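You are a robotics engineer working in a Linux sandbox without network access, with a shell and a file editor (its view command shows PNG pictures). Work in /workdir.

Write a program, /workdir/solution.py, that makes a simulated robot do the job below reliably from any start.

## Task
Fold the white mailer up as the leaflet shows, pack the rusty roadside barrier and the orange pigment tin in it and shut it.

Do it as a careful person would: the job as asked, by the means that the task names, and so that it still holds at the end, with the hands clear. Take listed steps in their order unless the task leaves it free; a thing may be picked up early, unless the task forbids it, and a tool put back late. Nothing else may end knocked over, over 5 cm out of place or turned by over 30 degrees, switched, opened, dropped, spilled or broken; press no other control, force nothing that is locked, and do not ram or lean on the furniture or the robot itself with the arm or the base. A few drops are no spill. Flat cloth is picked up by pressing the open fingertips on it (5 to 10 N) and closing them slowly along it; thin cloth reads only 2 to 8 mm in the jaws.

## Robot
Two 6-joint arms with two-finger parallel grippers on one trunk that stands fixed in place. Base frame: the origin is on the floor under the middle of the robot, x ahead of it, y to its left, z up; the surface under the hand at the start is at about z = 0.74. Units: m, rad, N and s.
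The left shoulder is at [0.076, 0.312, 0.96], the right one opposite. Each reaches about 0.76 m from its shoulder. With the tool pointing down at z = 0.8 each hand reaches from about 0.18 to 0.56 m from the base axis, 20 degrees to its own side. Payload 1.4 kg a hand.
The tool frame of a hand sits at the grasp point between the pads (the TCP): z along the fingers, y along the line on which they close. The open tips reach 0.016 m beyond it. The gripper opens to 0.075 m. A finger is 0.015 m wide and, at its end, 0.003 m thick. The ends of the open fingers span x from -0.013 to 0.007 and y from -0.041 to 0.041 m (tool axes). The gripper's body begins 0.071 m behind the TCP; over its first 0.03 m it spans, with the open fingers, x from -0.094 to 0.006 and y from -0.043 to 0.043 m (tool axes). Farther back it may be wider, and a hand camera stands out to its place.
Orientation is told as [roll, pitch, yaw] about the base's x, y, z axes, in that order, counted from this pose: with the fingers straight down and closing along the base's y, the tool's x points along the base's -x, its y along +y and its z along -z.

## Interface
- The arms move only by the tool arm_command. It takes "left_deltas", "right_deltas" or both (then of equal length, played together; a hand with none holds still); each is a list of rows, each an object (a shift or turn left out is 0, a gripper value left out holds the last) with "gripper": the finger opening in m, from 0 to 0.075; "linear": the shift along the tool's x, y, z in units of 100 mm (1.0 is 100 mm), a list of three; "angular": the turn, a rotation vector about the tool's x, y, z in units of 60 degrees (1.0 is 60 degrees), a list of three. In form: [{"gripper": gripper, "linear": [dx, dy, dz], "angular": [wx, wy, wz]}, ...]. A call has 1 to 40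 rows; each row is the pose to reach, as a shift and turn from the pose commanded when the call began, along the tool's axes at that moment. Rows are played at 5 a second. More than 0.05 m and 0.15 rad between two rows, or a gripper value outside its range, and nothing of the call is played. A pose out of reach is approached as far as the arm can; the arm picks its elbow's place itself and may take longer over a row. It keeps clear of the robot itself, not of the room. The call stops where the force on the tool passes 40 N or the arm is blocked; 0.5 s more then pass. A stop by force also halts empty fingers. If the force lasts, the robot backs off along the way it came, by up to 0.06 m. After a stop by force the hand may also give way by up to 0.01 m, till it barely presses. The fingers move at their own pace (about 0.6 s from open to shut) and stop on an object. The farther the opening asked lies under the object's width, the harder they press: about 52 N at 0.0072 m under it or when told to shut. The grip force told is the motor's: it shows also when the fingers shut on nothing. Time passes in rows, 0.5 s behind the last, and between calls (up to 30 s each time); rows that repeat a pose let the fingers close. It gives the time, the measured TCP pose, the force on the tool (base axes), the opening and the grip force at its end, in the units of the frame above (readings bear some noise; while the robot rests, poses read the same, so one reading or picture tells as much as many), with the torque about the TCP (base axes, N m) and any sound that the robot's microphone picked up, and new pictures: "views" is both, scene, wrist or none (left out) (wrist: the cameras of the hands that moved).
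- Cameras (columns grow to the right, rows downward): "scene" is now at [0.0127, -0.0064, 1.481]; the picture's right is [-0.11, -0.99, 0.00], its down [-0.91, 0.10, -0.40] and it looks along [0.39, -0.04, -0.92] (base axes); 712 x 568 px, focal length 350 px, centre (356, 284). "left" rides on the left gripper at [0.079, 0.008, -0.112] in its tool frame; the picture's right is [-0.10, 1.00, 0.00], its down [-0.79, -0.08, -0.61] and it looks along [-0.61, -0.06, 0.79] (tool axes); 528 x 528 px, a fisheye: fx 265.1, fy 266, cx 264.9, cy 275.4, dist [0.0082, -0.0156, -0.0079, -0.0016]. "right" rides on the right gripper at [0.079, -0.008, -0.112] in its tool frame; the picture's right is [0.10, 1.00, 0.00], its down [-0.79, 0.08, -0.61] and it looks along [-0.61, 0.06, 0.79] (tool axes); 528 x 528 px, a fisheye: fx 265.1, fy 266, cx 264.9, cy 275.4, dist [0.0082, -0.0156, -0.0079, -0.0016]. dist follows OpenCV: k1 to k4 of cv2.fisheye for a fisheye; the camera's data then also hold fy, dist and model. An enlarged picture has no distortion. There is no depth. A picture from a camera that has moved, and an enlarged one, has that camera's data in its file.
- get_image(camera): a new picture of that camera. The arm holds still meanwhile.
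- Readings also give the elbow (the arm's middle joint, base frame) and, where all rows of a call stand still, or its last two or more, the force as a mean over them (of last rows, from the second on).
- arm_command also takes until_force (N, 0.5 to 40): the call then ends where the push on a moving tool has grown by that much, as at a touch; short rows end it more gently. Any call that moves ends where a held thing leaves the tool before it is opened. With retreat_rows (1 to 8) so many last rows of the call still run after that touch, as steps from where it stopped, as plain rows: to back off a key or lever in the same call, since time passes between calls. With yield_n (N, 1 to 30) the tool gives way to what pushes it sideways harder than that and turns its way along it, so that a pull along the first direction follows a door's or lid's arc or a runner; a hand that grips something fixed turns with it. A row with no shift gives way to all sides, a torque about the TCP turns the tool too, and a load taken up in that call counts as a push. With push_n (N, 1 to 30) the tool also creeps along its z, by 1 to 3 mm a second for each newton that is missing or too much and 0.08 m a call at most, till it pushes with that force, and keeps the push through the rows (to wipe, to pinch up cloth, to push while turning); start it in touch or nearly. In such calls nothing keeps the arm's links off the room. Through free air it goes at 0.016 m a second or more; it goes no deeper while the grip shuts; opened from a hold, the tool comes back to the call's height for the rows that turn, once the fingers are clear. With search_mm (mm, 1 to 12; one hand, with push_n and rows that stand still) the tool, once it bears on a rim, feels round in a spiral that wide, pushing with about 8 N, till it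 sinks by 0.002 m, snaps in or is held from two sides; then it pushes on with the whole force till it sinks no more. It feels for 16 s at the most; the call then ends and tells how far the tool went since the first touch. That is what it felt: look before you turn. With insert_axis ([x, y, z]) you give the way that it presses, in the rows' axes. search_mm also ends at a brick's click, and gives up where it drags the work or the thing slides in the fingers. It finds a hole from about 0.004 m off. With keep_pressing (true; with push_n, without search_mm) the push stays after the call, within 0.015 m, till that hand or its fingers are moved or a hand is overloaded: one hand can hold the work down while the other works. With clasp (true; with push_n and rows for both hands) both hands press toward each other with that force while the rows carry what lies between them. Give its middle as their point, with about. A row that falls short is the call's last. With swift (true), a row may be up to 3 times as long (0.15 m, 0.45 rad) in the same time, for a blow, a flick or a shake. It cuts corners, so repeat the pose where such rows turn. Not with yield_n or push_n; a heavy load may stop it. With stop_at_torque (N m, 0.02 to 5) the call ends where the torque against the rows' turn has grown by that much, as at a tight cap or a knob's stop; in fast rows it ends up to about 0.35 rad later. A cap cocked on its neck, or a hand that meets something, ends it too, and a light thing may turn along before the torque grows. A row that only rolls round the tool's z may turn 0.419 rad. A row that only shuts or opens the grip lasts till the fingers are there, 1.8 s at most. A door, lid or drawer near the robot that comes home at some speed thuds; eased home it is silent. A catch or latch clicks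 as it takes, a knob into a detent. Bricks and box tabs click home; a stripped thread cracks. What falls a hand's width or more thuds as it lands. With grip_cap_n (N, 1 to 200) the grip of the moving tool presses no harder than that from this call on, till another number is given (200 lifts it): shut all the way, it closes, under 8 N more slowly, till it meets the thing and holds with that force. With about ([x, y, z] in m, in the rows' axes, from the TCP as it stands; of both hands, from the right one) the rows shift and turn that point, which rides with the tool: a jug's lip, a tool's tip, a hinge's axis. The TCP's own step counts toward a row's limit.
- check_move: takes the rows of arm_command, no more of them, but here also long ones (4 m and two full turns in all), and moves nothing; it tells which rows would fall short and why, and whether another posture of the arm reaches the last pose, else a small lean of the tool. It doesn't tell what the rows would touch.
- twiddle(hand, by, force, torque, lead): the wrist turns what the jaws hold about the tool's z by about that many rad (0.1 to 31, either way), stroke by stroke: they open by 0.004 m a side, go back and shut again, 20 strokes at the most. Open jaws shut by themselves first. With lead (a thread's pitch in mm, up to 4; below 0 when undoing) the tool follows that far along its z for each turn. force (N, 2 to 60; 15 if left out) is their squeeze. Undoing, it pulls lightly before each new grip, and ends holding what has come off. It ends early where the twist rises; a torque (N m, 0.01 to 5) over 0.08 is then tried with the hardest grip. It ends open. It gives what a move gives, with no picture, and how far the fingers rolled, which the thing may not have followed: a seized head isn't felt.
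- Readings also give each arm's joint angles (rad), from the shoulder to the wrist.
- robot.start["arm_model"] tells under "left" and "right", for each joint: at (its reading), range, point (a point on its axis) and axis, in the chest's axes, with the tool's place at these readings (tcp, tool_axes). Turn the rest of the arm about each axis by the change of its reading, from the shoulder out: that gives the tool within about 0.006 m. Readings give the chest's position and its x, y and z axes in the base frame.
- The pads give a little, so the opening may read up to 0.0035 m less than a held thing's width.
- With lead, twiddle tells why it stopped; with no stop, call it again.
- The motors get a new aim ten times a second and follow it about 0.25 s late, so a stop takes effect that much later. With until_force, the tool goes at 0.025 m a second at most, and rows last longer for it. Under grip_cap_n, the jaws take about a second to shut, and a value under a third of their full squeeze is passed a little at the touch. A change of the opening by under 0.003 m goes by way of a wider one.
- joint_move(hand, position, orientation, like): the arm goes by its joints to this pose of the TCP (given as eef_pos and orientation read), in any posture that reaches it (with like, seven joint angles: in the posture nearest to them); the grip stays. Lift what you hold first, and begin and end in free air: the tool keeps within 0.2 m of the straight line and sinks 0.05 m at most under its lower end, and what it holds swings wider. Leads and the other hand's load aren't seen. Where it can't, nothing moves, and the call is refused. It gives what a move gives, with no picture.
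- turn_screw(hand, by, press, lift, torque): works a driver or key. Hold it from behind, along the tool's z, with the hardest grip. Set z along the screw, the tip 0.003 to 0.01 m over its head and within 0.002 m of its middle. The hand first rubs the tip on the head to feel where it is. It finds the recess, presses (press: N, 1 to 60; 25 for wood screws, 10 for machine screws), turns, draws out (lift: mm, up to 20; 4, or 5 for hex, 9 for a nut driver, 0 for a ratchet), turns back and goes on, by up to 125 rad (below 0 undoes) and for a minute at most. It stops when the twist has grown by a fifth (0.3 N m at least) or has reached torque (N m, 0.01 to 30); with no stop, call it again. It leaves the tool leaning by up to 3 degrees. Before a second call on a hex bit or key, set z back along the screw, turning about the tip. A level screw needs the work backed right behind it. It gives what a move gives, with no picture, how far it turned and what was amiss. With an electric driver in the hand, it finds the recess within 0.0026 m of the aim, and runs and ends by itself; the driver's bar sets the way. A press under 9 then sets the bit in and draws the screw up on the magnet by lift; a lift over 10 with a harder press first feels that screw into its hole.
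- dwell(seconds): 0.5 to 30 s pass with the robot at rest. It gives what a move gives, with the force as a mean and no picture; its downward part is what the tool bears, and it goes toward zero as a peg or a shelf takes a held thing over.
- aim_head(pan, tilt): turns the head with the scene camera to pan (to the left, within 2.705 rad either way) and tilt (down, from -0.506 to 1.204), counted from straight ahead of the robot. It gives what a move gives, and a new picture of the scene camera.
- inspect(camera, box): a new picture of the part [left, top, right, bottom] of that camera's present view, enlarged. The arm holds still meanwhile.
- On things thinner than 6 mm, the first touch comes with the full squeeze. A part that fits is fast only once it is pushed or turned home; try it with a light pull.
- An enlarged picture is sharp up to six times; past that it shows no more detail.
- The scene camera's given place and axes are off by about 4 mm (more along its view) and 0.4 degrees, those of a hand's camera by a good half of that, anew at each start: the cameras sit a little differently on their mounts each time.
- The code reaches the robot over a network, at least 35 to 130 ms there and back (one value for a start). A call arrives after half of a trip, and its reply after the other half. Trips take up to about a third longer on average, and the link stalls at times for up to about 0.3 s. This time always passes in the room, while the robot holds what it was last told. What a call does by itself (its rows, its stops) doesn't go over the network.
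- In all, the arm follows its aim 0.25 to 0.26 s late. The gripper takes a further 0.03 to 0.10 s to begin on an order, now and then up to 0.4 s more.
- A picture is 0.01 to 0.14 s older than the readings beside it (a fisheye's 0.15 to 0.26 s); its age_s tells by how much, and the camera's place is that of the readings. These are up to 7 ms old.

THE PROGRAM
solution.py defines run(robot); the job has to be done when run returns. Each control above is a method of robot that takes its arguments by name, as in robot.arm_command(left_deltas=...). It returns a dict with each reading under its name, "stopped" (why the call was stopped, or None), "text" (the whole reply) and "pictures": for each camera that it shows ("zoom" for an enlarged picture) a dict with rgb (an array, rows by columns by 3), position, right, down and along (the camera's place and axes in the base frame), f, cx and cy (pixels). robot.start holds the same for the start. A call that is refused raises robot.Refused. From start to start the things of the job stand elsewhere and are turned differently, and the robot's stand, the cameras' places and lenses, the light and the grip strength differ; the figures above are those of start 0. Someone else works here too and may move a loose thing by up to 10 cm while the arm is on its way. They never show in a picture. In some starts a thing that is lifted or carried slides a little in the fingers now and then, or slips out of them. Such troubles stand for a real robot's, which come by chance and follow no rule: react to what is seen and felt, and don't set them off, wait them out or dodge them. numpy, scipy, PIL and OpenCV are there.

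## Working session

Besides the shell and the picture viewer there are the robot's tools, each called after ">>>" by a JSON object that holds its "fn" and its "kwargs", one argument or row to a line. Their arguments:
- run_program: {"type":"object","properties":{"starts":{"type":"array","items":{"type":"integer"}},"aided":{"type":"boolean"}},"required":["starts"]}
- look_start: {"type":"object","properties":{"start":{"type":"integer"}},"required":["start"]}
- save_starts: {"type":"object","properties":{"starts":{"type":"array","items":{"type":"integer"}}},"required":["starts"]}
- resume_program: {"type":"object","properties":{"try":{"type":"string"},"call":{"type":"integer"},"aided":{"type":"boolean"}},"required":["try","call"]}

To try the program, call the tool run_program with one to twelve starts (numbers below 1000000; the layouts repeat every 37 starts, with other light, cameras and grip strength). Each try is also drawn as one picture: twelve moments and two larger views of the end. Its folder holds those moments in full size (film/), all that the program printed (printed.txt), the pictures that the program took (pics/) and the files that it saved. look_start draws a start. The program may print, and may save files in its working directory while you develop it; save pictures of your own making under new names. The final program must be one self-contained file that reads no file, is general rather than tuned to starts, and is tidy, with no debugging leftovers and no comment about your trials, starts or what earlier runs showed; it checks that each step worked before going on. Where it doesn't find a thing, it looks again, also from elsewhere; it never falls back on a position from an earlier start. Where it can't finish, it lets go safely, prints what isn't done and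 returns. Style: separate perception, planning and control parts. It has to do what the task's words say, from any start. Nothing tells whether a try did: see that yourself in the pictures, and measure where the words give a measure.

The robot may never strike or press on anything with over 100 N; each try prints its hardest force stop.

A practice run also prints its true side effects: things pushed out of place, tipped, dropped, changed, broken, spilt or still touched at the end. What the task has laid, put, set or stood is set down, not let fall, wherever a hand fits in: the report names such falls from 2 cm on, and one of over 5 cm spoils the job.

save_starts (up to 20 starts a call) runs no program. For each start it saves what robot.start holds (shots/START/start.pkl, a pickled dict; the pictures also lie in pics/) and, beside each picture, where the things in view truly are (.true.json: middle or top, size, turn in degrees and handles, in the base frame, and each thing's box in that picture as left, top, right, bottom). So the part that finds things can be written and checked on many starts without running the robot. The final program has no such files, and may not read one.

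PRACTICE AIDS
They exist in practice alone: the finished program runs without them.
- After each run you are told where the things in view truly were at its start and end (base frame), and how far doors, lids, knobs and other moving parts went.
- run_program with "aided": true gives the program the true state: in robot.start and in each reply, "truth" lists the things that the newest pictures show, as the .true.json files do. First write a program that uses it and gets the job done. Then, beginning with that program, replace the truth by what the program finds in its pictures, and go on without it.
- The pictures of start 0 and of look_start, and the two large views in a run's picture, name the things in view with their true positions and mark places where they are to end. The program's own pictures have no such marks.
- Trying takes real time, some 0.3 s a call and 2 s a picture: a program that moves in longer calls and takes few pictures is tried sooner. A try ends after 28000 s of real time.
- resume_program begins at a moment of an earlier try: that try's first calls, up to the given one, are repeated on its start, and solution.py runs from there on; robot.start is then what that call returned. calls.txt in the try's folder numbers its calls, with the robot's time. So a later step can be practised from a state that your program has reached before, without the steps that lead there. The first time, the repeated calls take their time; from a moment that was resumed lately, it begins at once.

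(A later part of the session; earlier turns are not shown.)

>>> {"fn": "run_program", "kwargs": {
  "starts": [0,1,2,3,4,5,6,7,8,9,13,16],
  "aided": true
}}

```text
start 0: the program ran to its end; ended at 1204 s after 491 calls; force stops 0; side effects: none; picture: runs/064_start0/film.png
truly, at the start (base frame, m): white mailer middle [0.445, 0.142, 0.741], turned -52.0 degrees; rusty roadside barrier middle [0.484, -0.181, 0.752], turned 99.0 degrees; white mailer inside top [0.448, 0.144, 0.743], turned -52.0 degrees; orange pigment tin middle [0.58, -0.167, 0.749], turned 85.0 degrees; green rag middle [0.427, -0.524, 0.761], its own corners [[0.432, -0.464, 0.742], [0.345, -0.499, 0.742], [0.502, -0.503, 0.764], [0.529, -0.512, 0.741]], 24% lying open; white mailer left inner wall middle [0.32, 0.301, 0.741], turned to 0.0 degrees (shut 90.0, open 0.0); white mailer left wall top middle [0.342, 0.273, 0.741], turned to 0.0 degrees (shut 90.0, open 0.0); white mailer left back ear middle [0.442, 0.295, 0.741], turned to 0.0 degrees (shut 90.0, open 0.0); white mailer left lid wing middle [0.523, 0.345, 0.741], turned to 0.0 degrees (shut 90.0, open 0.0); white mailer left outer wall middle [0.364, 0.245, 0.741], turned to 0.0 degrees (shut 90.0, open 0.0); orange t-shirt middle [0.672, -0.572, 0.784], its own corners (two of the hem, then the upper outer ends) [[0.578, -0.581, 0.743], [0.682, -0.553, 0.742], [0.591, -0.701, 0.752], [0.603, -0.513, 0.741]], the middle of its top edge [0.782, -0.605, 0.745], 12% lying open; white mailer left front ear middle [0.296, 0.181, 0.741], turned to -0.0 degrees (shut 90.0, open 0.0); white mailer lid middle [0.592, 0.257, 0.741], turned to -0.0 degrees (shut 90.0, open 0.0); white mailer back wall middle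 [0.519, 0.2, 0.741], turned to -0.0 degrees (shut 90.0, open 0.0)
truly, at the end (base frame, m): white mailer middle [0.414, 0.066, 0.741], turned -87.0 degrees; rusty roadside barrier middle [0.512, -0.281, 0.752], turned -163.0 degrees; white mailer inside top [0.418, 0.067, 0.743], turned -87.0 degrees; orange pigment tin middle [0.547, -0.355, 0.749], turned 93.0 degrees; white mailer left back ear middle [0.474, 0.172, 0.782], turned to 76.0 degrees (shut 90.0, open 0.0); white mailer right inner wall middle [0.421, -0.058, 0.823], turned to 68.5 degrees (shut 90.0, open 0.0); white mailer left lid wing middle [0.561, 0.186, 0.827], turned to 0.3 degrees (shut 90.0, open 0.0); white mailer right front ear middle [0.377, -0.037, 0.778], turned to 76.3 degrees (shut 90.0, open 0.0); white mailer right wall top middle [0.422, -0.075, 0.794], turned to 8.7 degrees (shut 90.0, open 0.0); white mailer left front ear middle [0.365, 0.166, 0.778], turned to 74.9 degrees (shut 90.0, open 0.0); white mailer left outer wall middle [0.406, 0.197, 0.742], turned to 0.1 degrees (shut 90.0, open 0.0); white mailer right outer wall middle [0.421, -0.053, 0.767], turned to 49.9 degrees (shut 90.0, open 0.0); white mailer back wall middle [0.499, 0.071, 0.764], turned to 43.7 degrees (shut 90.0, open 0.0); white mailer left wall top middle [0.404, 0.233, 0.742], turned to 0.4 degrees (shut 90.0, open 0.0); white mailer left inner wall middle [0.403, 0.26, 0.764], turned to 42.6 degrees (shut 90.0, open 0.0); white mailer right back ear middle [0.485, -0.031, 0.782], turned to 76.1 degrees (shut 90.0, open 0.0)
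truly, parts that move: white mailer left inner wall turns from 90 (shut) to 0 (open) degrees: 0 at the start, -0.1 to 93.1 on the way, 42.6 at the end; white mailer left wall top turns from 90 (shut) to 0 (open) degrees: 0 at the start, -1.1 to 11 on the way, 0.4 at the end; white mailer left back ear turns from 90 (shut) to 0 (open) degrees: 0 at the start, 0 to 95.1 on the way, 76 at the end; white mailer left lid wing turns from 90 (shut) to 0 (open) degrees: 0 at the start, 0 to 0.5 on the way, 0.3 at the end; white mailer left outer wall turns from 90 (shut) to 0 (open) degrees: 0 at the start, -0.3 to 1.4 on the way, 0.1 at the end; white mailer left front ear turns from 90 (shut) to 0 (open) degrees: -0 at the start, -15.9 to 124.2 on the way, 74.9 at the end; white mailer lid turns from 90 (shut) to 0 (open) degrees: -0 at the start, -1.4 to 0.2 on the way, -1.4 at the end; white mailer back wall turns from 90 (shut) to 0 (open) degrees: -0 at the start, -0.2 to 89.5 on the way, 43.7 at the end

start 1: the program ran to its end; ended at 1230 s after 512 calls; force stops 0; side effects: none; picture: runs/064_start1/film.png
truly, at the start (base frame, m): white mailer middle [0.375, 0.286, 0.741], turned -114.0 degrees; rusty roadside barrier middle [0.351, -0.204, 0.752], turned 20.0 degrees; white mailer inside top [0.378, 0.284, 0.743], turned -114.0 degrees; orange pigment tin middle [0.37, -0.098, 0.749], turned 45.0 degrees; green rag middle [0.277, -0.424, 0.761], its own corners [[0.282, -0.364, 0.742], [0.195, -0.399, 0.742], [0.352, -0.403, 0.764], [0.379, -0.412, 0.741]], 24% lying open; white mailer front wall middle [0.289, 0.324, 0.741], turned to 0.0 degrees (shut 90.0, open 0.0); white mailer right front ear middle [0.24, 0.212, 0.741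], turned to -0.0 degrees (shut 90.0, open 0.0); orange t-shirt middle [0.522, -0.472, 0.784], its own corners (two of the hem, then the upper outer ends) [[0.428, -0.481, 0.743], [0.532, -0.453, 0.742], [0.441, -0.601, 0.752], [0.453, -0.413, 0.741]], the middle of its top edge [0.632, -0.505, 0.745], 12% lying open; white mailer right outer wall middle [0.321, 0.166, 0.741], turned to 0.0 degrees (shut 90.0, open 0.0); white mailer right wall top middle [0.307, 0.134, 0.741], turned to 0.0 degrees (shut 90.0, open 0.0); white mailer left front ear middle [0.34, 0.436, 0.741], turned to -0.0 degrees (shut 90.0, open 0.0); white mailer right inner wall middle [0.292, 0.101, 0.741], turned to 0.0 degrees (shut 90.0, open 0.0); white mailer back wall middle [0.461, 0.248, 0.741], turned to -0.0 degrees (shut 90.0, open 0.0); white mailer right back ear middle [0.409, 0.136, 0.741], turned to 0.0 degrees (shut 90.0, open 0.0); white mailer left outer wall middle [0.428, 0.406, 0.741], turned to 0.0 degrees (shut 90.0, open 0.0); white mailer left wall top middle [0.443, 0.438, 0.741], turned to 0.0 degrees (shut 90.0, open 0.0)
truly, at the end (base frame, m): white mailer middle [0.445, 0.132, 0.781], turned -66.0 degrees; rusty roadside barrier middle [0.299, -0.301, 0.752], turned -8.0 degrees; white mailer inside top [0.449, 0.133, 0.78], turned -66.0 degrees; orange pigment tin middle [0.451, -0.309, 0.749], turned -152.0 degrees; green rag middle [0.277, -0.424, 0.761], its own corners [[0.282, -0.364, 0.742], [0.195, -0.399, 0.742], [0.352, -0.403, 0.764], [0.379, -0.412, 0.741]], 24% lying open; white mailer left inner wall middle [0.38, 0.315, 0.798], turned to 41.0 degrees (shut 90.0, open 0.0); white mailer left wall top middle [0.379, 0.285, 0.782], turned to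 0.5 degrees (shut 90.0, open 0.0); white mailer left front ear middle [0.396, 0.22, 0.838], turned to 78.0 degrees (shut 90.0, open 0.0); white mailer left outer wall middle [0.393, 0.252, 0.782], turned to 0.2 degrees (shut 90.0, open 0.0); orange t-shirt middle [0.519, -0.518, 0.781], its own corners (two of the hem, then the upper outer ends) [[0.415, -0.5, 0.743], [0.525, -0.498, 0.741], [0.424, -0.631, 0.751], [0.462, -0.431, 0.741]], the middle of its top edge [0.629, -0.568, 0.744], 13% lying open
truly, parts that move: white mailer front wall turns from 90 (shut) to 0 (open) degrees: 0 at the start, 0 to 144.4 on the way, 75 at the end; white mailer right front ear turns from 90 (shut) to 0 (open) degrees: -0 at the start, -15.1 to 123.4 on the way, 76.9 at the end; white mailer right outer wall turns from 90 (shut) to 0 (open) degrees: 0 at the start, -0.2 to 90.6 on the way, 49.8 at the end; white mailer right wall top turns from 90 (shut) to 0 (open) degrees: 0 at the start, 0 to 17.9 on the way, 6.1 at the end; white mailer left front ear turns from 90 (shut) to 0 (open) degrees: -0 at the start, -15 to 127.2 on the way, 78 at the end; white mailer right inner wall turns from 90 (shut) to 0 (open) degrees: 0 at the start, -0.1 to 115.3 on the way, 67.4 at the end; white mailer back wall turns from 90 (shut) to 0 (open) degrees: -0 at the start, -0.2 to 87 on the way, 40.3 at the end; white mailer right back ear turns from 90 (shut) to 0 (open) degrees: 0 at the start, 0 to 95.5 on the way, 75.7 at the end

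start 2: the program ran to its end; ended at 1166 s after 483 calls; force stops 0; side effects: none; picture: runs/064_start2/film.png
truly, at the start (base frame, m): white mailer middle [0.426, 0.18, 0.741], turned -42.0 degrees; rusty roadside barrier middle [0.4, -0.359, 0.752], turned 166.0 degrees; white mailer inside top [0.429, 0.183, 0.743], turned -42.0 degrees; orange pigment tin middle [0.401, -0.219, 0.749], turned 87.0 degrees; white mailer right front ear middle [0.454, 0.03, 0.741], turned to -0.0 degrees (shut 90.0, open 0.0); white mailer left inner wall middle [0.277, 0.317, 0.741], turned to 0.0 degrees (shut 90.0, open 0.0); white mailer left wall top middle [0.303, 0.293, 0.741], turned to 0.0 degrees (shut 90.0, open 0.0); white mailer left back ear middle [0.398, 0.331, 0.741], turned to 0.0 degrees (shut 90.0, open 0.0); white mailer left outer wall middle [0.329, 0.269, 0.741], turned to 0.0 degrees (shut 90.0, open 0.0); mailer leaflet middle [0.687, -0.216, 0.873], turned -95.0 degrees; white mailer front wall middle [0.363, 0.111, 0.741], turned to 0.0 degrees (shut 90.0, open 0.0); white mailer left lid wing middle [0.47, 0.394, 0.741], turned to 0.0 degrees (shut 90.0, open 0.0); white mailer right inner wall middle [0.576, 0.044, 0.741], turned to 0.0 degrees (shut 90.0, open 0.0); white mailer right wall top middle [0.549, 0.068, 0.741], turned to 0.0 degrees (shut 90.0, open 0.0); white mailer right outer wall middle [0.523, 0.092, 0.741], turned to 0.0 degrees (shut 90.0, open 0.0); white mailer left front ear middle [0.273, 0.194, 0.741], turned to -0.0 degrees (shut 90.0, open 0.0)
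truly, at the end (base frame, m): white mailer middle [0.421, 0.076, 0.742], turned -84.0 degrees; rusty roadside barrier middle [0.4, -0.359, 0.752], turned 166.0 degrees; white mailer inside top [0.425, 0.076, 0.743], turned -84.0 degrees; orange pigment tin middle [0.471, -0.292, 0.749], turned 26.0 degrees; white mailer left back ear middle [0.477, 0.183, 0.782], turned to 76.5 degrees (shut 90.0, open 0.0); white mailer right inner wall middle [0.434, -0.054, 0.825], turned to 66.2 degrees (shut 90.0, open 0.0); white mailer left lid wing middle [0.563, 0.202, 0.826], turned to 0.3 degrees (shut 90.0, open 0.0); white mailer left front ear middle [0.364, 0.174, 0.78], turned to 73.1 degrees (shut 90.0, open 0.0); white mailer left outer wall middle [0.408, 0.206, 0.742], turned to 0.1 degrees (shut 90.0, open 0.0); white mailer back wall middle [0.506, 0.084, 0.764], turned to 42.9 degrees (shut 90.0, open 0.0); white mailer right front ear middle [0.385, -0.031, 0.78], turned to 73.1 degrees (shut 90.0, open 0.0); white mailer left wall top middle [0.404, 0.242, 0.742], turned to 0.4 degrees (shut 90.0, open 0.0); white mailer right wall top middle [0.435, -0.066, 0.794], turned to 1.3 degrees (shut 90.0, open 0.0); white mailer left inner wall middle [0.402, 0.269, 0.762], turned to 39.9 degrees (shut 90.0, open 0.0); white mailer lid middle [0.574, 0.091, 0.826], turned to -1.1 degrees (shut 90.0, open 0.0); white mailer right outer wall middle [0.433, -0.043, 0.766], turned to 49.6 degrees (shut 90.0, open 0.0)
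truly, parts that move: white mailer right front ear turns from 90 (shut) to 0 (open) degrees: -0 at the start, -13.5 to 117.1 on the way, 73.1 at the end; white mailer left inner wall turns from 90 (shut) to 0 (open) degrees: 0 at the start, -0.3 to 88.6 on the way, 39.9 at the end; white mailer left wall top turns from 90 (shut) to 0 (open) degrees: 0 at the start, -0.9 to 12.5 on the way, 0.4 at the end; white mailer left back ear turns from 90 (shut) to 0 (open) degrees: 0 at the start, 0 to 96.3 on the way, 76.5 at the end; white mailer left outer wall turns from 90 (shut) to 0 (open) degrees: 0 at the start, -0.3 to 1.4 on the way, 0.1 at the end; white mailer front wall turns from 90 (shut) to 0 (open) degrees: 0 at the start, 0 to 143.6 on the way, 70.8 at the end; white mailer left lid wing turns from 90 (shut) to 0 (open) degrees: 0 at the start, 0 to 0.6 on the way, 0.3 at the end; white mailer right inner wall turns from 90 (shut) to 0 (open) degrees: 0 at the start, -0.1 to 113.4 on the way, 66.2 at the end

start 3: the program ran to its end; ended at 1173 s after 481 calls; force stops 0; side effects: none; picture: runs/064_start3/film.png
truly, at the start (base frame, m): white mailer middle [0.428, 0.152, 0.741], turned -108.0 degrees; rusty roadside barrier middle [0.419, -0.315, 0.752], turned 75.0 degrees; white mailer inside top [0.431, 0.15, 0.743], turned -108.0 degrees; orange pigment tin middle [0.334, -0.143, 0.749], turned -110.0 degrees; white mailer right front ear middle [0.301, 0.065, 0.741], turned to -0.0 degrees (shut 90.0, open 0.0); white mailer front wall middle [0.339, 0.181, 0.741], turned to 0.0 degrees (shut 90.0, open 0.0); white mailer right outer wall middle [0.386, 0.027, 0.741], turned to 0.0 degrees (shut 90.0, open 0.0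); white mailer right wall top middle [0.375, -0.007, 0.741], turned to 0.0 degrees (shut 90.0, open 0.0); white mailer right inner wall middle [0.364, -0.04, 0.741], turned to 0.0 degrees (shut 90.0, open 0.0); white mailer left front ear middle [0.378, 0.297, 0.741], turned to -0.0 degrees (shut 90.0, open 0.0); white mailer right back ear middle [0.477, 0.006, 0.741], turned to 0.0 degrees (shut 90.0, open 0.0); white mailer back wall middle [0.517, 0.122, 0.741], turned to -0.0 degrees (shut 90.0, open 0.0); white mailer left outer wall middle [0.469, 0.276, 0.741], turned to 0.0 degrees (shut 90.0, open 0.0); white mailer left wall top middle [0.48, 0.31, 0.741], turned to 0.0 degrees (shut 90.0, open 0.0); white mailer left back ear middle [0.554, 0.239, 0.741], turned to 0.0 degrees (shut 90.0, open 0.0); white mailer right lid wing middle [0.57, -0.013, 0.741], turned to 0.0 degrees (shut 90.0, open 0.0)
truly, at the end (base frame, m): white mailer middle [0.429, 0.076, 0.742], turned -74.0 degrees; rusty roadside barrier middle [0.421, -0.308, 0.752], turned 166.0 degrees; white mailer inside top [0.433, 0.077, 0.743], turned -74.0 degrees; orange pigment tin middle [0.331, -0.367, 0.749], turned -147.0 degrees; white mailer left back ear middle [0.464, 0.192, 0.782], turned to 76.1 degrees (shut 90.0, open 0.0); white mailer right inner wall middle [0.464, -0.044, 0.823], turned to 68.2 degrees (shut 90.0, open 0.0); white mailer left lid wing middle [0.545, 0.226, 0.828], turned to 0.2 degrees (shut 90.0, open 0.0); white mailer right front ear middle [0.416, -0.033, 0.779], turned to 76.2 degrees (shut 90.0, open 0.0); white mailer right wall top middle [0.469, -0.06, 0.794], turned to 7.3 degrees (shut 90.0, open 0.0); white mailer left front ear middle [0.359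, 0.162, 0.778], turned to 75.5 degrees (shut 90.0, open 0.0); white mailer right outer wall middle [0.463, -0.038, 0.767], turned to 50.1 degrees (shut 90.0, open 0.0); white mailer left outer wall middle [0.393, 0.202, 0.742], turned to 0.1 degrees (shut 90.0, open 0.0); white mailer back wall middle [0.511, 0.1, 0.764], turned to 43.8 degrees (shut 90.0, open 0.0); white mailer right back ear middle [0.521, -0.003, 0.782], turned to 76.2 degrees (shut 90.0, open 0.0); white mailer left wall top middle [0.383, 0.237, 0.742], turned to 0.3 degrees (shut 90.0, open 0.0); white mailer left inner wall middle [0.375, 0.263, 0.763], turned to 41.4 degrees (shut 90.0, open 0.0)
truly, parts that move: white mailer right front ear turns from 90 (shut) to 0 (open) degrees: -0 at the start, -15.4 to 135.6 on the way, 76.2 at the end; white mailer front wall turns from 90 (shut) to 0 (open) degrees: 0 at the start, 0 to 144.8 on the way, 75 at the end; white mailer right outer wall turns from 90 (shut) to 0 (open) degrees: 0 at the start, -0.2 to 90.4 on the way, 50.1 at the end; white mailer right wall top turns from 90 (shut) to 0 (open) degrees: 0 at the start, -0.1 to 19.3 on the way, 7.3 at the end; white mailer right inner wall turns from 90 (shut) to 0 (open) degrees: 0 at the start, -0.2 to 116.9 on the way, 68.2 at the end; white mailer left front ear turns from 90 (shut) to 0 (open) degrees: -0 at the start, -15.3 to 137.3 on the way, 75.5 at the end; white mailer right back ear turns from 90 (shut) to 0 (open) degrees: 0 at the start, 0 to 96.3 on the way, 76.2 at the end; white mailer back wall turns from 90 (shut) to 0 (open) degrees: -0 at the start, -1 to 89.7 on the way, 43.8 at the end

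start 4: the program ran to its end; ended at 1068 s after 445 calls; force stops 0; side effects: none; picture: runs/064_start4/film.png
truly, at the start (base frame, m): white mailer middle [0.443, 0.219, 0.741], turned -69.0 degrees; rusty roadside barrier middle [0.354, -0.042, 0.752], turned 0.0 degrees; white mailer inside top [0.446, 0.221, 0.743], turned -69.0 degrees; orange pigment tin middle [0.468, -0.136, 0.749], turned 5.0 degrees; green rag middle [0.377, -0.424, 0.761], its own corners [[0.382, -0.364, 0.742], [0.295, -0.399, 0.742], [0.452, -0.403, 0.764], [0.479, -0.412, 0.741]], 24% lying open; white mailer front wall middle [0.355, 0.185, 0.741], turned to 0.0 degrees (shut 90.0, open 0.0); white mailer left front ear middle [0.311, 0.299, 0.741], turned to -0.0 degrees (shut 90.0, open 0.0); white mailer right front ear middle [0.401, 0.071, 0.741], turned to -0.0 degrees (shut 90.0, open 0.0); white mailer left outer wall middle [0.395, 0.341, 0.741], turned to 0.0 degrees (shut 90.0, open 0.0); white mailer right outer wall middle [0.491, 0.097, 0.741], turned to 0.0 degrees (shut 90.0, open 0.0); white mailer left wall top middle [0.381, 0.375, 0.741], turned to 0.0 degrees (shut 90.0, open 0.0); white mailer right wall top middle [0.504, 0.064, 0.741], turned to 0.0 degrees (shut 90.0, open 0.0); white mailer left inner wall middle [0.369, 0.407, 0.741], turned to 0.0 degrees (shut 90.0, open 0.0); white mailer back wall middle [0.53, 0.254, 0.741], turned to -0.0 degrees (shut 90.0, open 0.0); white mailer right inner wall middle [0.517, 0.031, 0.741], turned to 0.0 degrees (shut 90.0, open 0.0); white mailer left back ear middle [0.484, 0.367, 0.741], turned to 0.0 degrees (shut 90.0, open 0.0)
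truly, at the end (base frame, m): white mailer middle [0.448, 0.062, 0.741], turned -89.0 degrees; rusty roadside barrier middle [0.385, -0.309, 0.752], turned -2.0 degrees; white mailer inside top [0.452, 0.062, 0.743], turned -89.0 degrees; orange pigment tin middle [0.524, -0.285, 0.749], turned 48.0 degrees; white mailer left back ear middle [0.512, 0.165, 0.782], turned to 76.4 degrees (shut 90.0, open 0.0); white mailer right inner wall middle [0.45, -0.062, 0.823], turned to 68.0 degrees (shut 90.0, open 0.0); white mailer right front ear middle [0.407, -0.04, 0.778], turned to 77.0 degrees (shut 90.0, open 0.0); white mailer left lid wing middle [0.599, 0.176, 0.828], turned to 0.5 degrees (shut 90.0, open 0.0); white mailer right wall top middle [0.45, -0.08, 0.794], turned to 9.0 degrees (shut 90.0, open 0.0); white mailer left front ear middle [0.403, 0.163, 0.778], turned to 76.0 degrees (shut 90.0, open 0.0); white mailer right outer wall middle [0.45, -0.057, 0.766], turned to 49.7 degrees (shut 90.0, open 0.0); white mailer left outer wall middle [0.446, 0.193, 0.742], turned to 0.0 degrees (shut 90.0, open 0.0); white mailer back wall middle [0.533, 0.064, 0.764], turned to 44.1 degrees (shut 90.0, open 0.0); white mailer right back ear middle [0.515, -0.038, 0.782], turned to 75.7 degrees (shut 90.0, open 0.0); white mailer left wall top middle [0.445, 0.229, 0.742], turned to 0.3 degrees (shut 90.0, open 0.0); white mailer left inner wall middle [0.445, 0.257, 0.763], turned to 40.7 degrees (shut 90.0, open 0.0)
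truly, parts that move: white mailer front wall turns from 90 (shut) to 0 (open) degrees: 0 at the start, 0 to 144.6 on the way, 75.3 at the end; white mailer left front ear turns from 90 (shut) to 0 (open) degrees: -0 at the start, -15.3 to 137.5 on the way, 76 at the end; white mailer right front ear turns from 90 (shut) to 0 (open) degrees: -0 at the start, -15.4 to 137.3 on the way, 77 at the end; white mailer left outer wall turns from 90 (shut) to 0 (open) degrees: 0 at the start, -0.2 to 0.8 on the way, 0 at the end; white mailer right outer wall turns from 90 (shut) to 0 (open) degrees: 0 at the start, -0.2 to 90.4 on the way, 49.7 at the end; white mailer left wall top turns from 90 (shut) to 0 (open) degrees: 0 at the start, 0 to 11.4 on the way, 0.3 at the end; white mailer right wall top turns from 90 (shut) to 0 (open) degrees: 0 at the start, -0.8 to 21.6 on the way, 9 at the end; white mailer left inner wall turns from 90 (shut) to 0 (open) degrees: 0 at the start, 0 to 90 on the way, 40.7 at the end

start 5: the program ran to its end; ended at 1067 s after 450 calls; force stops 0; side effects: none; picture: runs/064_start5/film.png
truly, at the start (base frame, m): white mailer middle [0.345, 0.265, 0.741], turned -104.0 degrees; rusty roadside barrier middle [0.489, -0.217, 0.752], turned -104.0 degrees; white mailer inside top [0.349, 0.264, 0.743], turned -104.0 degrees; orange pigment tin middle [0.339, -0.026, 0.749], turned 66.0 degrees; white mailer front wall middle [0.255, 0.288, 0.741], turned to 0.0 degrees (shut 90.0, open 0.0); white mailer back wall middle [0.437, 0.242, 0.741], turned to -0.0 degrees (shut 90.0, open 0.0); white mailer right inner wall middle [0.296, 0.069, 0.741], turned to 0.0 degrees (shut 90.0, open 0.0); white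 mailer left outer wall middle [0.377, 0.392, 0.741], turned to 0.0 degrees (shut 90.0, open 0.0); white mailer right outer wall middle [0.314, 0.138, 0.741], turned to 0.0 degrees (shut 90.0, open 0.0); white mailer left front ear middle [0.285, 0.406, 0.741], turned to -0.0 degrees (shut 90.0, open 0.0); white mailer right front ear middle [0.226, 0.169, 0.741], turned to -0.0 degrees (shut 90.0, open 0.0); white mailer left back ear middle [0.465, 0.361, 0.741], turned to 0.0 degrees (shut 90.0, open 0.0); white mailer right back ear middle [0.406, 0.123, 0.741], turned to 0.0 degrees (shut 90.0, open 0.0); white mailer right wall top middle [0.305, 0.103, 0.741], turned to 0.0 degrees (shut 90.0, open 0.0); white mailer left wall top middle [0.386, 0.427, 0.741], turned to 0.0 degrees (shut 90.0, open 0.0); white mailer lid middle [0.526, 0.219, 0.741], turned to -0.0 degrees (shut 90.0, open 0.0)
truly, at the end (base frame, m): white mailer middle [0.424, 0.06, 0.742], turned -92.0 degrees; rusty roadside barrier middle [0.465, -0.286, 0.752], turned -177.0 degrees; white mailer inside top [0.428, 0.06, 0.743], turned -92.0 degrees; orange pigment tin middle [0.291, -0.255, 0.749], turned 170.0 degrees; white mailer left back ear middle [0.494, 0.159, 0.782], turned to 76.5 degrees (shut 90.0, open 0.0); white mailer right inner wall middle [0.419, -0.066, 0.823], turned to 68.2 degrees (shut 90.0, open 0.0); white mailer left lid wing middle [0.582, 0.165, 0.828], turned to 0.4 degrees (shut 90.0, open 0.0); white mailer right wall top middle [0.418, -0.082, 0.794], turned to 6.5 degrees (shut 90.0, open 0.0); white mailer right front ear middle [0.377, -0.04, 0.778], turned to 75.3 degrees (shut 90.0, open 0.0); white mailer left front ear middle [0.385, 0.164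, 0.778], turned to 75.6 degrees (shut 90.0, open 0.0); white mailer left outer wall middle [0.43, 0.191, 0.742], turned to 0.2 degrees (shut 90.0, open 0.0); white mailer right outer wall middle [0.419, -0.059, 0.766], turned to 49.6 degrees (shut 90.0, open 0.0); white mailer right back ear middle [0.486, -0.044, 0.782], turned to 75.6 degrees (shut 90.0, open 0.0); white mailer left inner wall middle [0.432, 0.254, 0.764], turned to 42.6 degrees (shut 90.0, open 0.0); white mailer left wall top middle [0.431, 0.227, 0.742], turned to 0.4 degrees (shut 90.0, open 0.0); white mailer back wall middle [0.509, 0.057, 0.764], turned to 43.9 degrees (shut 90.0, open 0.0)
truly, parts that move: white mailer front wall turns from 90 (shut) to 0 (open) degrees: 0 at the start, 0 to 144.9 on the way, 74.8 at the end; white mailer back wall turns from 90 (shut) to 0 (open) degrees: -0 at the start, -0.3 to 89.6 on the way, 43.9 at the end; white mailer right inner wall turns from 90 (shut) to 0 (open) degrees: 0 at the start, -0.1 to 116 on the way, 68.2 at the end; white mailer left outer wall turns from 90 (shut) to 0 (open) degrees: 0 at the start, -0.2 to 1.3 on the way, 0.2 at the end; white mailer right outer wall turns from 90 (shut) to 0 (open) degrees: 0 at the start, -0.2 to 90.4 on the way, 49.6 at the end; white mailer left front ear turns from 90 (shut) to 0 (open) degrees: -0 at the start, -15.5 to 136.8 on the way, 75.6 at the end; white mailer right front ear turns from 90 (shut) to 0 (open) degrees: -0 at the start, -15.6 to 134.6 on the way, 75.3 at the end; white mailer left back ear turns from 90 (shut) to 0 (open) degrees: 0 at the start, 0 to 103 on the way, 76.5 at the end

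start 6: the program ran to its end; ended at 712 s after 318 calls; force stops 0; side effects: none; picture: runs/064_start6/film.png
truly, at the start (base frame, m): white mailer middle [0.451, 0.191, 0.741], turned 10.0 degrees; rusty roadside barrier middle [0.282, -0.099, 0.752], turned -91.0 degrees; white mailer inside top [0.45, 0.195, 0.743], turned 10.0 degrees; orange pigment tin middle [0.309, -0.208, 0.749], turned 5.0 degrees; white mailer left back ear middle [0.314, 0.262, 0.741], turned to 0.0 degrees (shut 90.0, open 0.0); white mailer left outer wall middle [0.322, 0.169, 0.741], turned to 0.0 degrees (shut 90.0, open 0.0); white mailer back wall middle [0.435, 0.284, 0.741], turned to -0.0 degrees (shut 90.0, open 0.0); white mailer left wall top middle [0.287, 0.163, 0.741], turned to 0.0 degrees (shut 90.0, open 0.0); white mailer left lid wing middle [0.309, 0.357, 0.741], turned to 0.0 degrees (shut 90.0, open 0.0); white mailer left inner wall middle [0.252, 0.157, 0.741], turned to 0.0 degrees (shut 90.0, open 0.0); white mailer lid middle [0.419, 0.375, 0.741], turned to -0.0 degrees (shut 90.0, open 0.0); white mailer left front ear middle [0.346, 0.079, 0.741], turned to -0.0 degrees (shut 90.0, open 0.0); white mailer front wall middle [0.467, 0.099, 0.741], turned to 0.0 degrees (shut 90.0, open 0.0); white mailer right back ear middle [0.556, 0.303, 0.741], turned to 0.0 degrees (shut 90.0, open 0.0); white mailer tuck flap middle [0.404, 0.462, 0.741], turned to -0.0 degrees (shut 90.0, open 0.0); white mailer right outer wall middle [0.58, 0.214, 0.741], turned to 0.0 degrees (shut 90.0, open 0.0)
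truly, at the end (base frame, m): white mailer middle [0.332, 0.173, 0.742], turned -88.0 degrees; rusty roadside barrier middle [0.313, -0.29, 0.752], turned 171.0 degrees; white mailer inside top [0.336, 0.173, 0.743], turned -88.0 degrees; orange pigment tin middle [0.451, -0.301, 0.749], turned 59.0 degrees; green rag middle [0.327, -0.474, 0.761], its own corners [[0.332, -0.413, 0.742], [0.245, -0.449, 0.742], [0.402, -0.453, 0.764], [0.429, -0.462, 0.741]], 24% lying open; white mailer left inner wall middle [0.326, 0.366, 0.764], turned to 42.1 degrees (shut 90.0, open 0.0); white mailer left front ear middle [0.245, 0.293, 0.764], turned to -0.0 degrees (shut 90.0, open 0.0); white mailer left wall top middle [0.326, 0.34, 0.742], turned to 1.3 degrees (shut 90.0, open 0.0); white mailer left outer wall middle [0.328, 0.304, 0.742], turned to 0.0 degrees (shut 90.0, open 0.0); white mailer left back ear middle [0.402, 0.277, 0.781], turned to 75.6 degrees (shut 90.0, open 0.0); white mailer front wall middle [0.249, 0.17, 0.765], turned to 46.8 degrees (shut 90.0, open 0.0); white mailer left lid wing middle [0.495, 0.29, 0.81], turned to 0.1 degrees (shut 90.0, open 0.0)
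truly, parts that move: white mailer left back ear turns from 90 (shut) to 0 (open) degrees: 0 at the start, 0 to 94.5 on the way, 75.6 at the end; white mailer left outer wall turns from 90 (shut) to 0 (open) degrees: 0 at the start, -0.2 to 0.6 on the way, 0 at the end; white mailer back wall turns from 90 (shut) to 0 (open) degrees: -0 at the start, -0.7 to 36.4 on the way, 33.3 at the end; white mailer left wall top turns from 90 (shut) to 0 (open) degrees: 0 at the start, 0 to 4.3 on the way, 1.3 at the end; white mailer left lid wing turns from 90 (shut) to 0 (open) degrees: 0 at the start, 0 to 0.5 on the way, 0.1 at the end; white mailer left inner wall turns from 90 (shut) to 0 (open) degrees: 0 at the start, 0 to 74.7 on the way, 42.1 at the end; white mailer lid turns from 90 (shut) to 0 (open) degrees: -0 at the start, -0.7 to 0.4 on the way, -0.6 at the end; white mailer left front ear turns from 90 (shut) to 0 (open) degrees: -0 at the start, -0 to -0 on the way, -0 at the end

start 7: the program ran to its end; ended at 1048 s after 415 calls; force stops 0; side effects: work tee was pushed out of place; picture: runs/064_start7/film.png
truly, at the start (base frame, m): white mailer middle [0.291, 0.37, 0.741], turned -86.0 degrees; rusty roadside barrier middle [0.319, -0.105, 0.752], turned -80.0 degrees; white mailer inside top [0.295, 0.37, 0.743], turned -86.0 degrees; orange pigment tin middle [0.299, 0.043, 0.749], turned -137.0 degrees; green rag middle [0.277, -0.374, 0.761], its own corners [[0.282, -0.313, 0.742], [0.195, -0.349, 0.742], [0.352, -0.353, 0.764], [0.379, -0.362, 0.741]], 24% lying open; white mailer right outer wall middle [0.3, 0.239, 0.741], turned to 0.0 degrees (shut 90.0, open 0.0); white mailer right front ear middle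 [0.207, 0.241, 0.741], turned to -0.0 degrees (shut 90.0, open 0.0); white mailer right wall top middle [0.302, 0.203, 0.741], turned to 0.0 degrees (shut 90.0, open 0.0); orange t-shirt middle [0.522, -0.422, 0.784], its own corners (two of the hem, then the upper outer ends) [[0.428, -0.43, 0.743], [0.533, -0.403, 0.742], [0.442, -0.551, 0.752], [0.453, -0.363, 0.741]], the middle of its top edge [0.632, -0.454, 0.745], 12% lying open; white mailer front wall middle [0.198, 0.364, 0.741], turned to 0.0 degrees (shut 90.0, open 0.0); white mailer right back ear middle [0.392, 0.253, 0.741], turned to 0.0 degrees (shut 90.0, open 0.0); white mailer right inner wall middle [0.304, 0.168, 0.741], turned to 0.0 degrees (shut 90.0, open 0.0); white mailer back wall middle [0.385, 0.375, 0.741], turned to -0.0 degrees (shut 90.0, open 0.0); white mailer left outer wall middle [0.283, 0.5, 0.741], turned to 0.0 degrees (shut 90.0, open 0.0); white mailer left front ear middle [0.191, 0.486, 0.741], turned to -0.0 degrees (shut 90.0, open 0.0); white mailer right lid wing middle [0.485, 0.27, 0.741], turned to 0.0 degrees (shut 90.0, open 0.0)
truly, at the end (base frame, m): white mailer middle [0.386, 0.227, 0.742], turned -69.0 degrees; rusty roadside barrier middle [0.288, -0.251, 0.752], turned 166.0 degrees; white mailer inside top [0.39, 0.229, 0.743], turned -69.0 degrees; orange pigment tin middle [0.388, -0.307, 0.749], turned -161.0 degrees; white mailer left inner wall middle [0.316, 0.407, 0.765], turned to 43.6 degrees (shut 90.0, open 0.0); white mailer left wall top middle [0.325, 0.383, 0.742], turned to 0.7 degrees (shut 90.0, open 0.0); green rag middle [0.277, -0.375, 0.761], its own corners [[0.282, -0.313, 0.742], [0.195, -0.349, 0.742], [0.352, -0.353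, 0.764], [0.378, -0.363, 0.741]], 24% lying open; white mailer left front ear middle [0.309, 0.306, 0.778], turned to 76.9 degrees (shut 90.0, open 0.0); white mailer left outer wall middle [0.338, 0.349, 0.742], turned to 0.5 degrees (shut 90.0, open 0.0); white mailer left back ear middle [0.414, 0.347, 0.782], turned to 76.2 degrees (shut 90.0, open 0.0); white mailer left lid wing middle [0.496, 0.39, 0.818], turned to 0.3 degrees (shut 90.0, open 0.0); white mailer front wall middle [0.322, 0.202, 0.773], turned to 76.5 degrees (shut 90.0, open 0.0); orange t-shirt middle [0.523, -0.506, 0.782], its own corners (two of the hem, then the upper outer ends) [[0.426, -0.447, 0.744], [0.535, -0.489, 0.741], [0.398, -0.579, 0.751], [0.507, -0.405, 0.741]], the middle of its top edge [0.612, -0.591, 0.744], 13% lying open
truly, parts that move: white mailer right outer wall turns from 90 (shut) to 0 (open) degrees: 0 at the start, -0.2 to 40.2 on the way, 39.8 at the end; white mailer right front ear turns from 90 (shut) to 0 (open) degrees: -0 at the start, -14.3 to 125.8 on the way, 78 at the end; white mailer right wall top turns from 90 (shut) to 0 (open) degrees: 0 at the start, -1.2 to 12 on the way, 1.2 at the end; white mailer front wall turns from 90 (shut) to 0 (open) degrees: 0 at the start, 0 to 143.8 on the way, 76.5 at the end; white mailer right back ear turns from 90 (shut) to 0 (open) degrees: 0 at the start, 0 to 95.7 on the way, 75.8 at the end; white mailer right inner wall turns from 90 (shut) to 0 (open) degrees: 0 at the start, -0.3 to 89.2 on the way, 40.9 at the end; white mailer back wall turns from 90 (shut) to 0 (open) degrees: -0 at the start, -0.3 to 67.1 on the way, 38 at the end; white mailer left outer wall turns from 90 (shut) to 0 (open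) degrees: 0 at the start, -0.2 to 0.9 on the way, 0.5 at the end

start 8: the program ran to its end; ended at 1143 s after 477 calls; force stops 0; side effects: none; picture: runs/064_start8/film.png
truly, at the start (base frame, m): white mailer middle [0.495, 0.218, 0.741], turned -67.0 degrees; rusty roadside barrier middle [0.538, -0.246, 0.752], turned -146.0 degrees; white mailer inside top [0.499, 0.22, 0.743], turned -67.0 degrees; orange pigment tin middle [0.52, -0.138, 0.749], turned 31.0 degrees; white mailer front wall middle [0.408, 0.182, 0.741], turned to 0.0 degrees (shut 90.0, open 0.0); white mailer left front ear middle [0.362, 0.295, 0.741], turned to -0.0 degrees (shut 90.0, open 0.0); white mailer right front ear middle [0.457, 0.069, 0.741], turned to -0.0 degrees (shut 90.0, open 0.0); green rag middle [0.427, -0.474, 0.761], its own corners [[0.432, -0.414, 0.742], [0.345, -0.449, 0.742], [0.502, -0.453, 0.764], [0.529, -0.462, 0.741]], 24% lying open; white mailer left outer wall middle [0.444, 0.339, 0.741], turned to 0.0 degrees (shut 90.0, open 0.0); white mailer right outer wall middle [0.545, 0.097, 0.741], turned to 0.0 degrees (shut 90.0, open 0.0); white mailer left wall top middle [0.431, 0.372, 0.741], turned to 0.0 degrees (shut 90.0, open 0.0); white mailer right wall top middle [0.559, 0.064, 0.741], turned to 0.0 degrees (shut 90.0, open 0.0); white mailer left inner wall middle [0.417, 0.405, 0.741], turned to 0.0 degrees (shut 90.0, open 0.0); white mailer back wall middle [0.582, 0.254, 0.741], turned to -0.0 degrees (shut 90.0, open 0.0); white mailer left back ear middle [0.533, 0.367, 0.741], turned to 0.0 degrees (shut 90.0, open 0.0); white mailer right inner wall middle [0.573, 0.032, 0.741], turned to 0.0 degrees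 (shut 90.0, open 0.0)
truly, at the end (base frame, m): white mailer middle [0.418, 0.051, 0.741], turned -91.0 degrees; rusty roadside barrier middle [0.535, -0.268, 0.752], turned -160.0 degrees; white mailer inside top [0.422, 0.051, 0.743], turned -91.0 degrees; orange pigment tin middle [0.4, -0.302, 0.749], turned 106.0 degrees; white mailer left back ear middle [0.485, 0.152, 0.782], turned to 76.1 degrees (shut 90.0, open 0.0); white mailer right inner wall middle [0.416, -0.075, 0.823], turned to 68.2 degrees (shut 90.0, open 0.0); white mailer left lid wing middle [0.573, 0.16, 0.828], turned to 0.3 degrees (shut 90.0, open 0.0); white mailer left front ear middle [0.376, 0.155, 0.779], turned to 74.1 degrees (shut 90.0, open 0.0); white mailer right wall top middle [0.416, -0.091, 0.794], turned to 6.8 degrees (shut 90.0, open 0.0); white mailer right front ear middle [0.372, -0.049, 0.779], turned to 76.2 degrees (shut 90.0, open 0.0); white mailer left outer wall middle [0.42, 0.182, 0.742], turned to 0.0 degrees (shut 90.0, open 0.0); white mailer right back ear middle [0.482, -0.051, 0.782], turned to 76.0 degrees (shut 90.0, open 0.0); white mailer right outer wall middle [0.416, -0.068, 0.766], turned to 49.6 degrees (shut 90.0, open 0.0); white mailer back wall middle [0.503, 0.05, 0.764], turned to 43.8 degrees (shut 90.0, open 0.0); white mailer left wall top middle [0.421, 0.218, 0.742], turned to 0.5 degrees (shut 90.0, open 0.0); white mailer left inner wall middle [0.421, 0.245, 0.764], turned to 43.4 degrees (shut 90.0, open 0.0)
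truly, parts that move: white mailer front wall turns from 90 (shut) to 0 (open) degrees: 0 at the start, 0 to 143.9 on the way, 74.1 at the end; white mailer left front ear turns from 90 (shut) to 0 (open) degrees: -0 at the start, -13.7 to 133.6 on the way, 74.1 at the end; white mailer right front ear turns from 90 (shut) to 0 (open) degrees: -0 at the start, -13.8 to 135.6 on the way, 76.2 at the end; white mailer left outer wall turns from 90 (shut) to 0 (open) degrees: 0 at the start, -0.2 to 1.2 on the way, 0 at the end; white mailer right outer wall turns from 90 (shut) to 0 (open) degrees: 0 at the start, -0.2 to 90.4 on the way, 49.6 at the end; white mailer left wall top turns from 90 (shut) to 0 (open) degrees: 0 at the start, 0 to 10.2 on the way, 0.5 at the end; white mailer right wall top turns from 90 (shut) to 0 (open) degrees: 0 at the start, -1 to 17.9 on the way, 6.8 at the end; white mailer left inner wall turns from 90 (shut) to 0 (open) degrees: 0 at the start, -0.4 to 94.5 on the way, 43.4 at the end

start 9: the program ran to its end; ended at 1204 s after 491 calls; force stops 0; side effects: none; picture: runs/064_start9/film.png
truly, at the start (base frame, m): white mailer middle [0.442, 0.19, 0.741], turned -72.0 degrees; rusty roadside barrier middle [0.436, -0.15, 0.752], turned -73.0 degrees; white mailer inside top [0.446, 0.192, 0.743], turned -72.0 degrees; orange pigment tin middle [0.528, -0.102, 0.749], turned 3.0 degrees; green rag middle [0.427, -0.474, 0.761], its own corners [[0.432, -0.413, 0.742], [0.345, -0.449, 0.742], [0.502, -0.453, 0.764], [0.529, -0.461, 0.741]], 24% lying open; white mailer left inner wall middle [0.379, 0.383, 0.741], turned to 0.0 degrees (shut 90.0, open 0.0); white mailer left wall top middle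 [0.39, 0.349, 0.741], turned to 0.0 degrees (shut 90.0, open 0.0); white mailer left front ear middle [0.316, 0.278, 0.741], turned to -0.0 degrees (shut 90.0, open 0.0); white mailer left outer wall middle [0.401, 0.315, 0.741], turned to 0.0 degrees (shut 90.0, open 0.0); white mailer left back ear middle [0.492, 0.335, 0.741], turned to 0.0 degrees (shut 90.0, open 0.0); white mailer front wall middle [0.353, 0.161, 0.741], turned to 0.0 degrees (shut 90.0, open 0.0); orange t-shirt middle [0.672, -0.522, 0.784], its own corners (two of the hem, then the upper outer ends) [[0.578, -0.53, 0.743], [0.683, -0.503, 0.742], [0.592, -0.651, 0.752], [0.603, -0.463, 0.741]], the middle of its top edge [0.783, -0.554, 0.745], 12% lying open
truly, at the end (base frame, m): white mailer middle [0.431, 0.069, 0.742], turned -90.0 degrees; rusty roadside barrier middle [0.467, -0.293, 0.752], turned 16.0 degrees; white mailer inside top [0.435, 0.069, 0.743], turned -90.0 degrees; orange pigment tin middle [0.352, -0.25, 0.749], turned 32.0 degrees; white mailer left back ear middle [0.496, 0.171, 0.782], turned to 76.1 degrees (shut 90.0, open 0.0); white mailer left lid wing middle [0.584, 0.181, 0.828], turned to 0.5 degrees (shut 90.0, open 0.0); white mailer right inner wall middle [0.432, -0.055, 0.823], turned to 68.0 degrees (shut 90.0, open 0.0); white mailer left front ear middle [0.387, 0.171, 0.778], turned to 75.1 degrees (shut 90.0, open 0.0); white mailer left outer wall middle [0.431, 0.2, 0.742], turned to 0.0 degrees (shut 90.0, open 0.0); white mailer right wall top middle [0.432, -0.073, 0.794], turned to 9.2 degrees (shut 90.0, open 0.0); white mailer back wall middle [0.516, 0.069, 0.764], turned to 44.0 degrees (shut 90.0, open 0.0); white mailer right front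 ear middle [0.388, -0.032, 0.779], turned to 76.7 degrees (shut 90.0, open 0.0); white mailer lid middle [0.584, 0.07, 0.827], turned to -1.4 degrees (shut 90.0, open 0.0); white mailer left inner wall middle [0.43, 0.263, 0.763], turned to 42.5 degrees (shut 90.0, open 0.0); white mailer left wall top middle [0.43, 0.236, 0.742], turned to 0.3 degrees (shut 90.0, open 0.0); white mailer right outer wall middle [0.432, -0.05, 0.767], turned to 50.2 degrees (shut 90.0, open 0.0)
truly, parts that move: white mailer left inner wall turns from 90 (shut) to 0 (open) degrees: 0 at the start, 0 to 93.5 on the way, 42.5 at the end; white mailer left wall top turns from 90 (shut) to 0 (open) degrees: 0 at the start, 0 to 11.1 on the way, 0.3 at the end; white mailer left front ear turns from 90 (shut) to 0 (open) degrees: -0 at the start, -17 to 136 on the way, 75.1 at the end; white mailer left outer wall turns from 90 (shut) to 0 (open) degrees: 0 at the start, -0.2 to 1 on the way, 0 at the end; white mailer left back ear turns from 90 (shut) to 0 (open) degrees: 0 at the start, 0 to 95.8 on the way, 76.1 at the end; white mailer front wall turns from 90 (shut) to 0 (open) degrees: 0 at the start, 0 to 144.9 on the way, 75.7 at the end; white mailer right front ear turns from 90 (shut) to 0 (open) degrees: -0 at the start, -17 to 136.6 on the way, 76.7 at the end; white mailer right outer wall turns from 90 (shut) to 0 (open) degrees: 0 at the start, -0.2 to 90.4 on the way, 50.2 at the end

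start 13: the program ran to its end; ended at 1093 s after 435 calls; force stops 0; side effects: none; picture: runs/064_start13/film.png
truly, at the start (base frame, m): white mailer middle [0.441, 0.172, 0.741], turned -101.0 degrees; rusty roadside barrier middle [0.369, -0.172, 0.752], turned -16.0 degrees; white mailer inside top [0.445, 0.171, 0.743], turned -101.0 degrees; orange pigment tin middle [0.483, -0.286, 0.749], turned -155.0 degrees; white mailer front wall middle [0.349, 0.189, 0.741], turned to 0.0 degrees (shut 90.0, open 0.0); white mailer right front ear middle [0.327, 0.068, 0.741], turned to -0.0 degrees (shut 90.0, open 0.0); white mailer left front ear middle [0.372, 0.309, 0.741], turned to -0.0 degrees (shut 90.0, open 0.0); green rag middle [0.327, -0.524, 0.761], its own corners [[0.332, -0.463, 0.742], [0.245, -0.499, 0.742], [0.402, -0.503, 0.764], [0.429, -0.512, 0.741]], 24% lying open; white mailer right outer wall middle [0.417, 0.043, 0.741], turned to 0.0 degrees (shut 90.0, open 0.0); white mailer left outer wall middle [0.465, 0.3, 0.741], turned to 0.0 degrees (shut 90.0, open 0.0); white mailer right wall top middle [0.41, 0.008, 0.741], turned to 0.0 degrees (shut 90.0, open 0.0); white mailer back wall middle [0.533, 0.154, 0.741], turned to -0.0 degrees (shut 90.0, open 0.0); white mailer left wall top middle [0.471, 0.336, 0.741], turned to 0.0 degrees (shut 90.0, open 0.0); white mailer right inner wall middle [0.404, -0.027, 0.741], turned to 0.0 degrees (shut 90.0, open 0.0); white mailer right back ear middle [0.51, 0.034, 0.741], turned to 0.0 degrees (shut 90.0, open 0.0); white mailer left back ear middle [0.554, 0.275, 0.741], turned to 0.0 degrees (shut 90.0, open 0.0)
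truly, at the end (base frame, m): white mailer middle [0.428, 0.097, 0.742], turned -63.0 degrees; rusty roadside barrier middle [0.312, -0.272, 0.752], turned -25.0 degrees; white mailer inside top [0.432, 0.099, 0.743], turned -63.0 degrees; orange pigment tin middle [0.483, -0.286, 0.749], turned -155.0 degrees; white mailer left back ear middle [0.441, 0.218, 0.782], turned to 76.6 degrees (shut 90.0, open 0.0); white mailer left lid wing middle [0.515, 0.266, 0.827], turned to 0.0 degrees (shut 90.0, open 0.0); white mailer right inner wall middle [0.485, -0.016, 0.823], turned to 67.4 degrees (shut 90.0, open 0.0); white mailer right front ear middle [0.434, -0.013, 0.779], turned to 76.5 degrees (shut 90.0, open 0.0); white mailer left front ear middle [0.342, 0.168, 0.779], turned to 75.2 degrees (shut 90.0, open 0.0); white mailer left outer wall middle [0.369, 0.214, 0.742], turned to 0.1 degrees (shut 90.0, open 0.0); white mailer right wall top middle [0.492, -0.03, 0.794], turned to 6.4 degrees (shut 90.0, open 0.0); white mailer back wall middle [0.504, 0.136, 0.764], turned to 43.4 degrees (shut 90.0, open 0.0); white mailer lid middle [0.565, 0.167, 0.826], turned to -1.1 degrees (shut 90.0, open 0.0); white mailer left inner wall middle [0.34, 0.27, 0.763], turned to 41.4 degrees (shut 90.0, open 0.0); white mailer left wall top middle [0.353, 0.246, 0.742], turned to 0.5 degrees (shut 90.0, open 0.0); white mailer right outer wall middle [0.482, -0.009, 0.766], turned to 49.5 degrees (shut 90.0, open 0.0)
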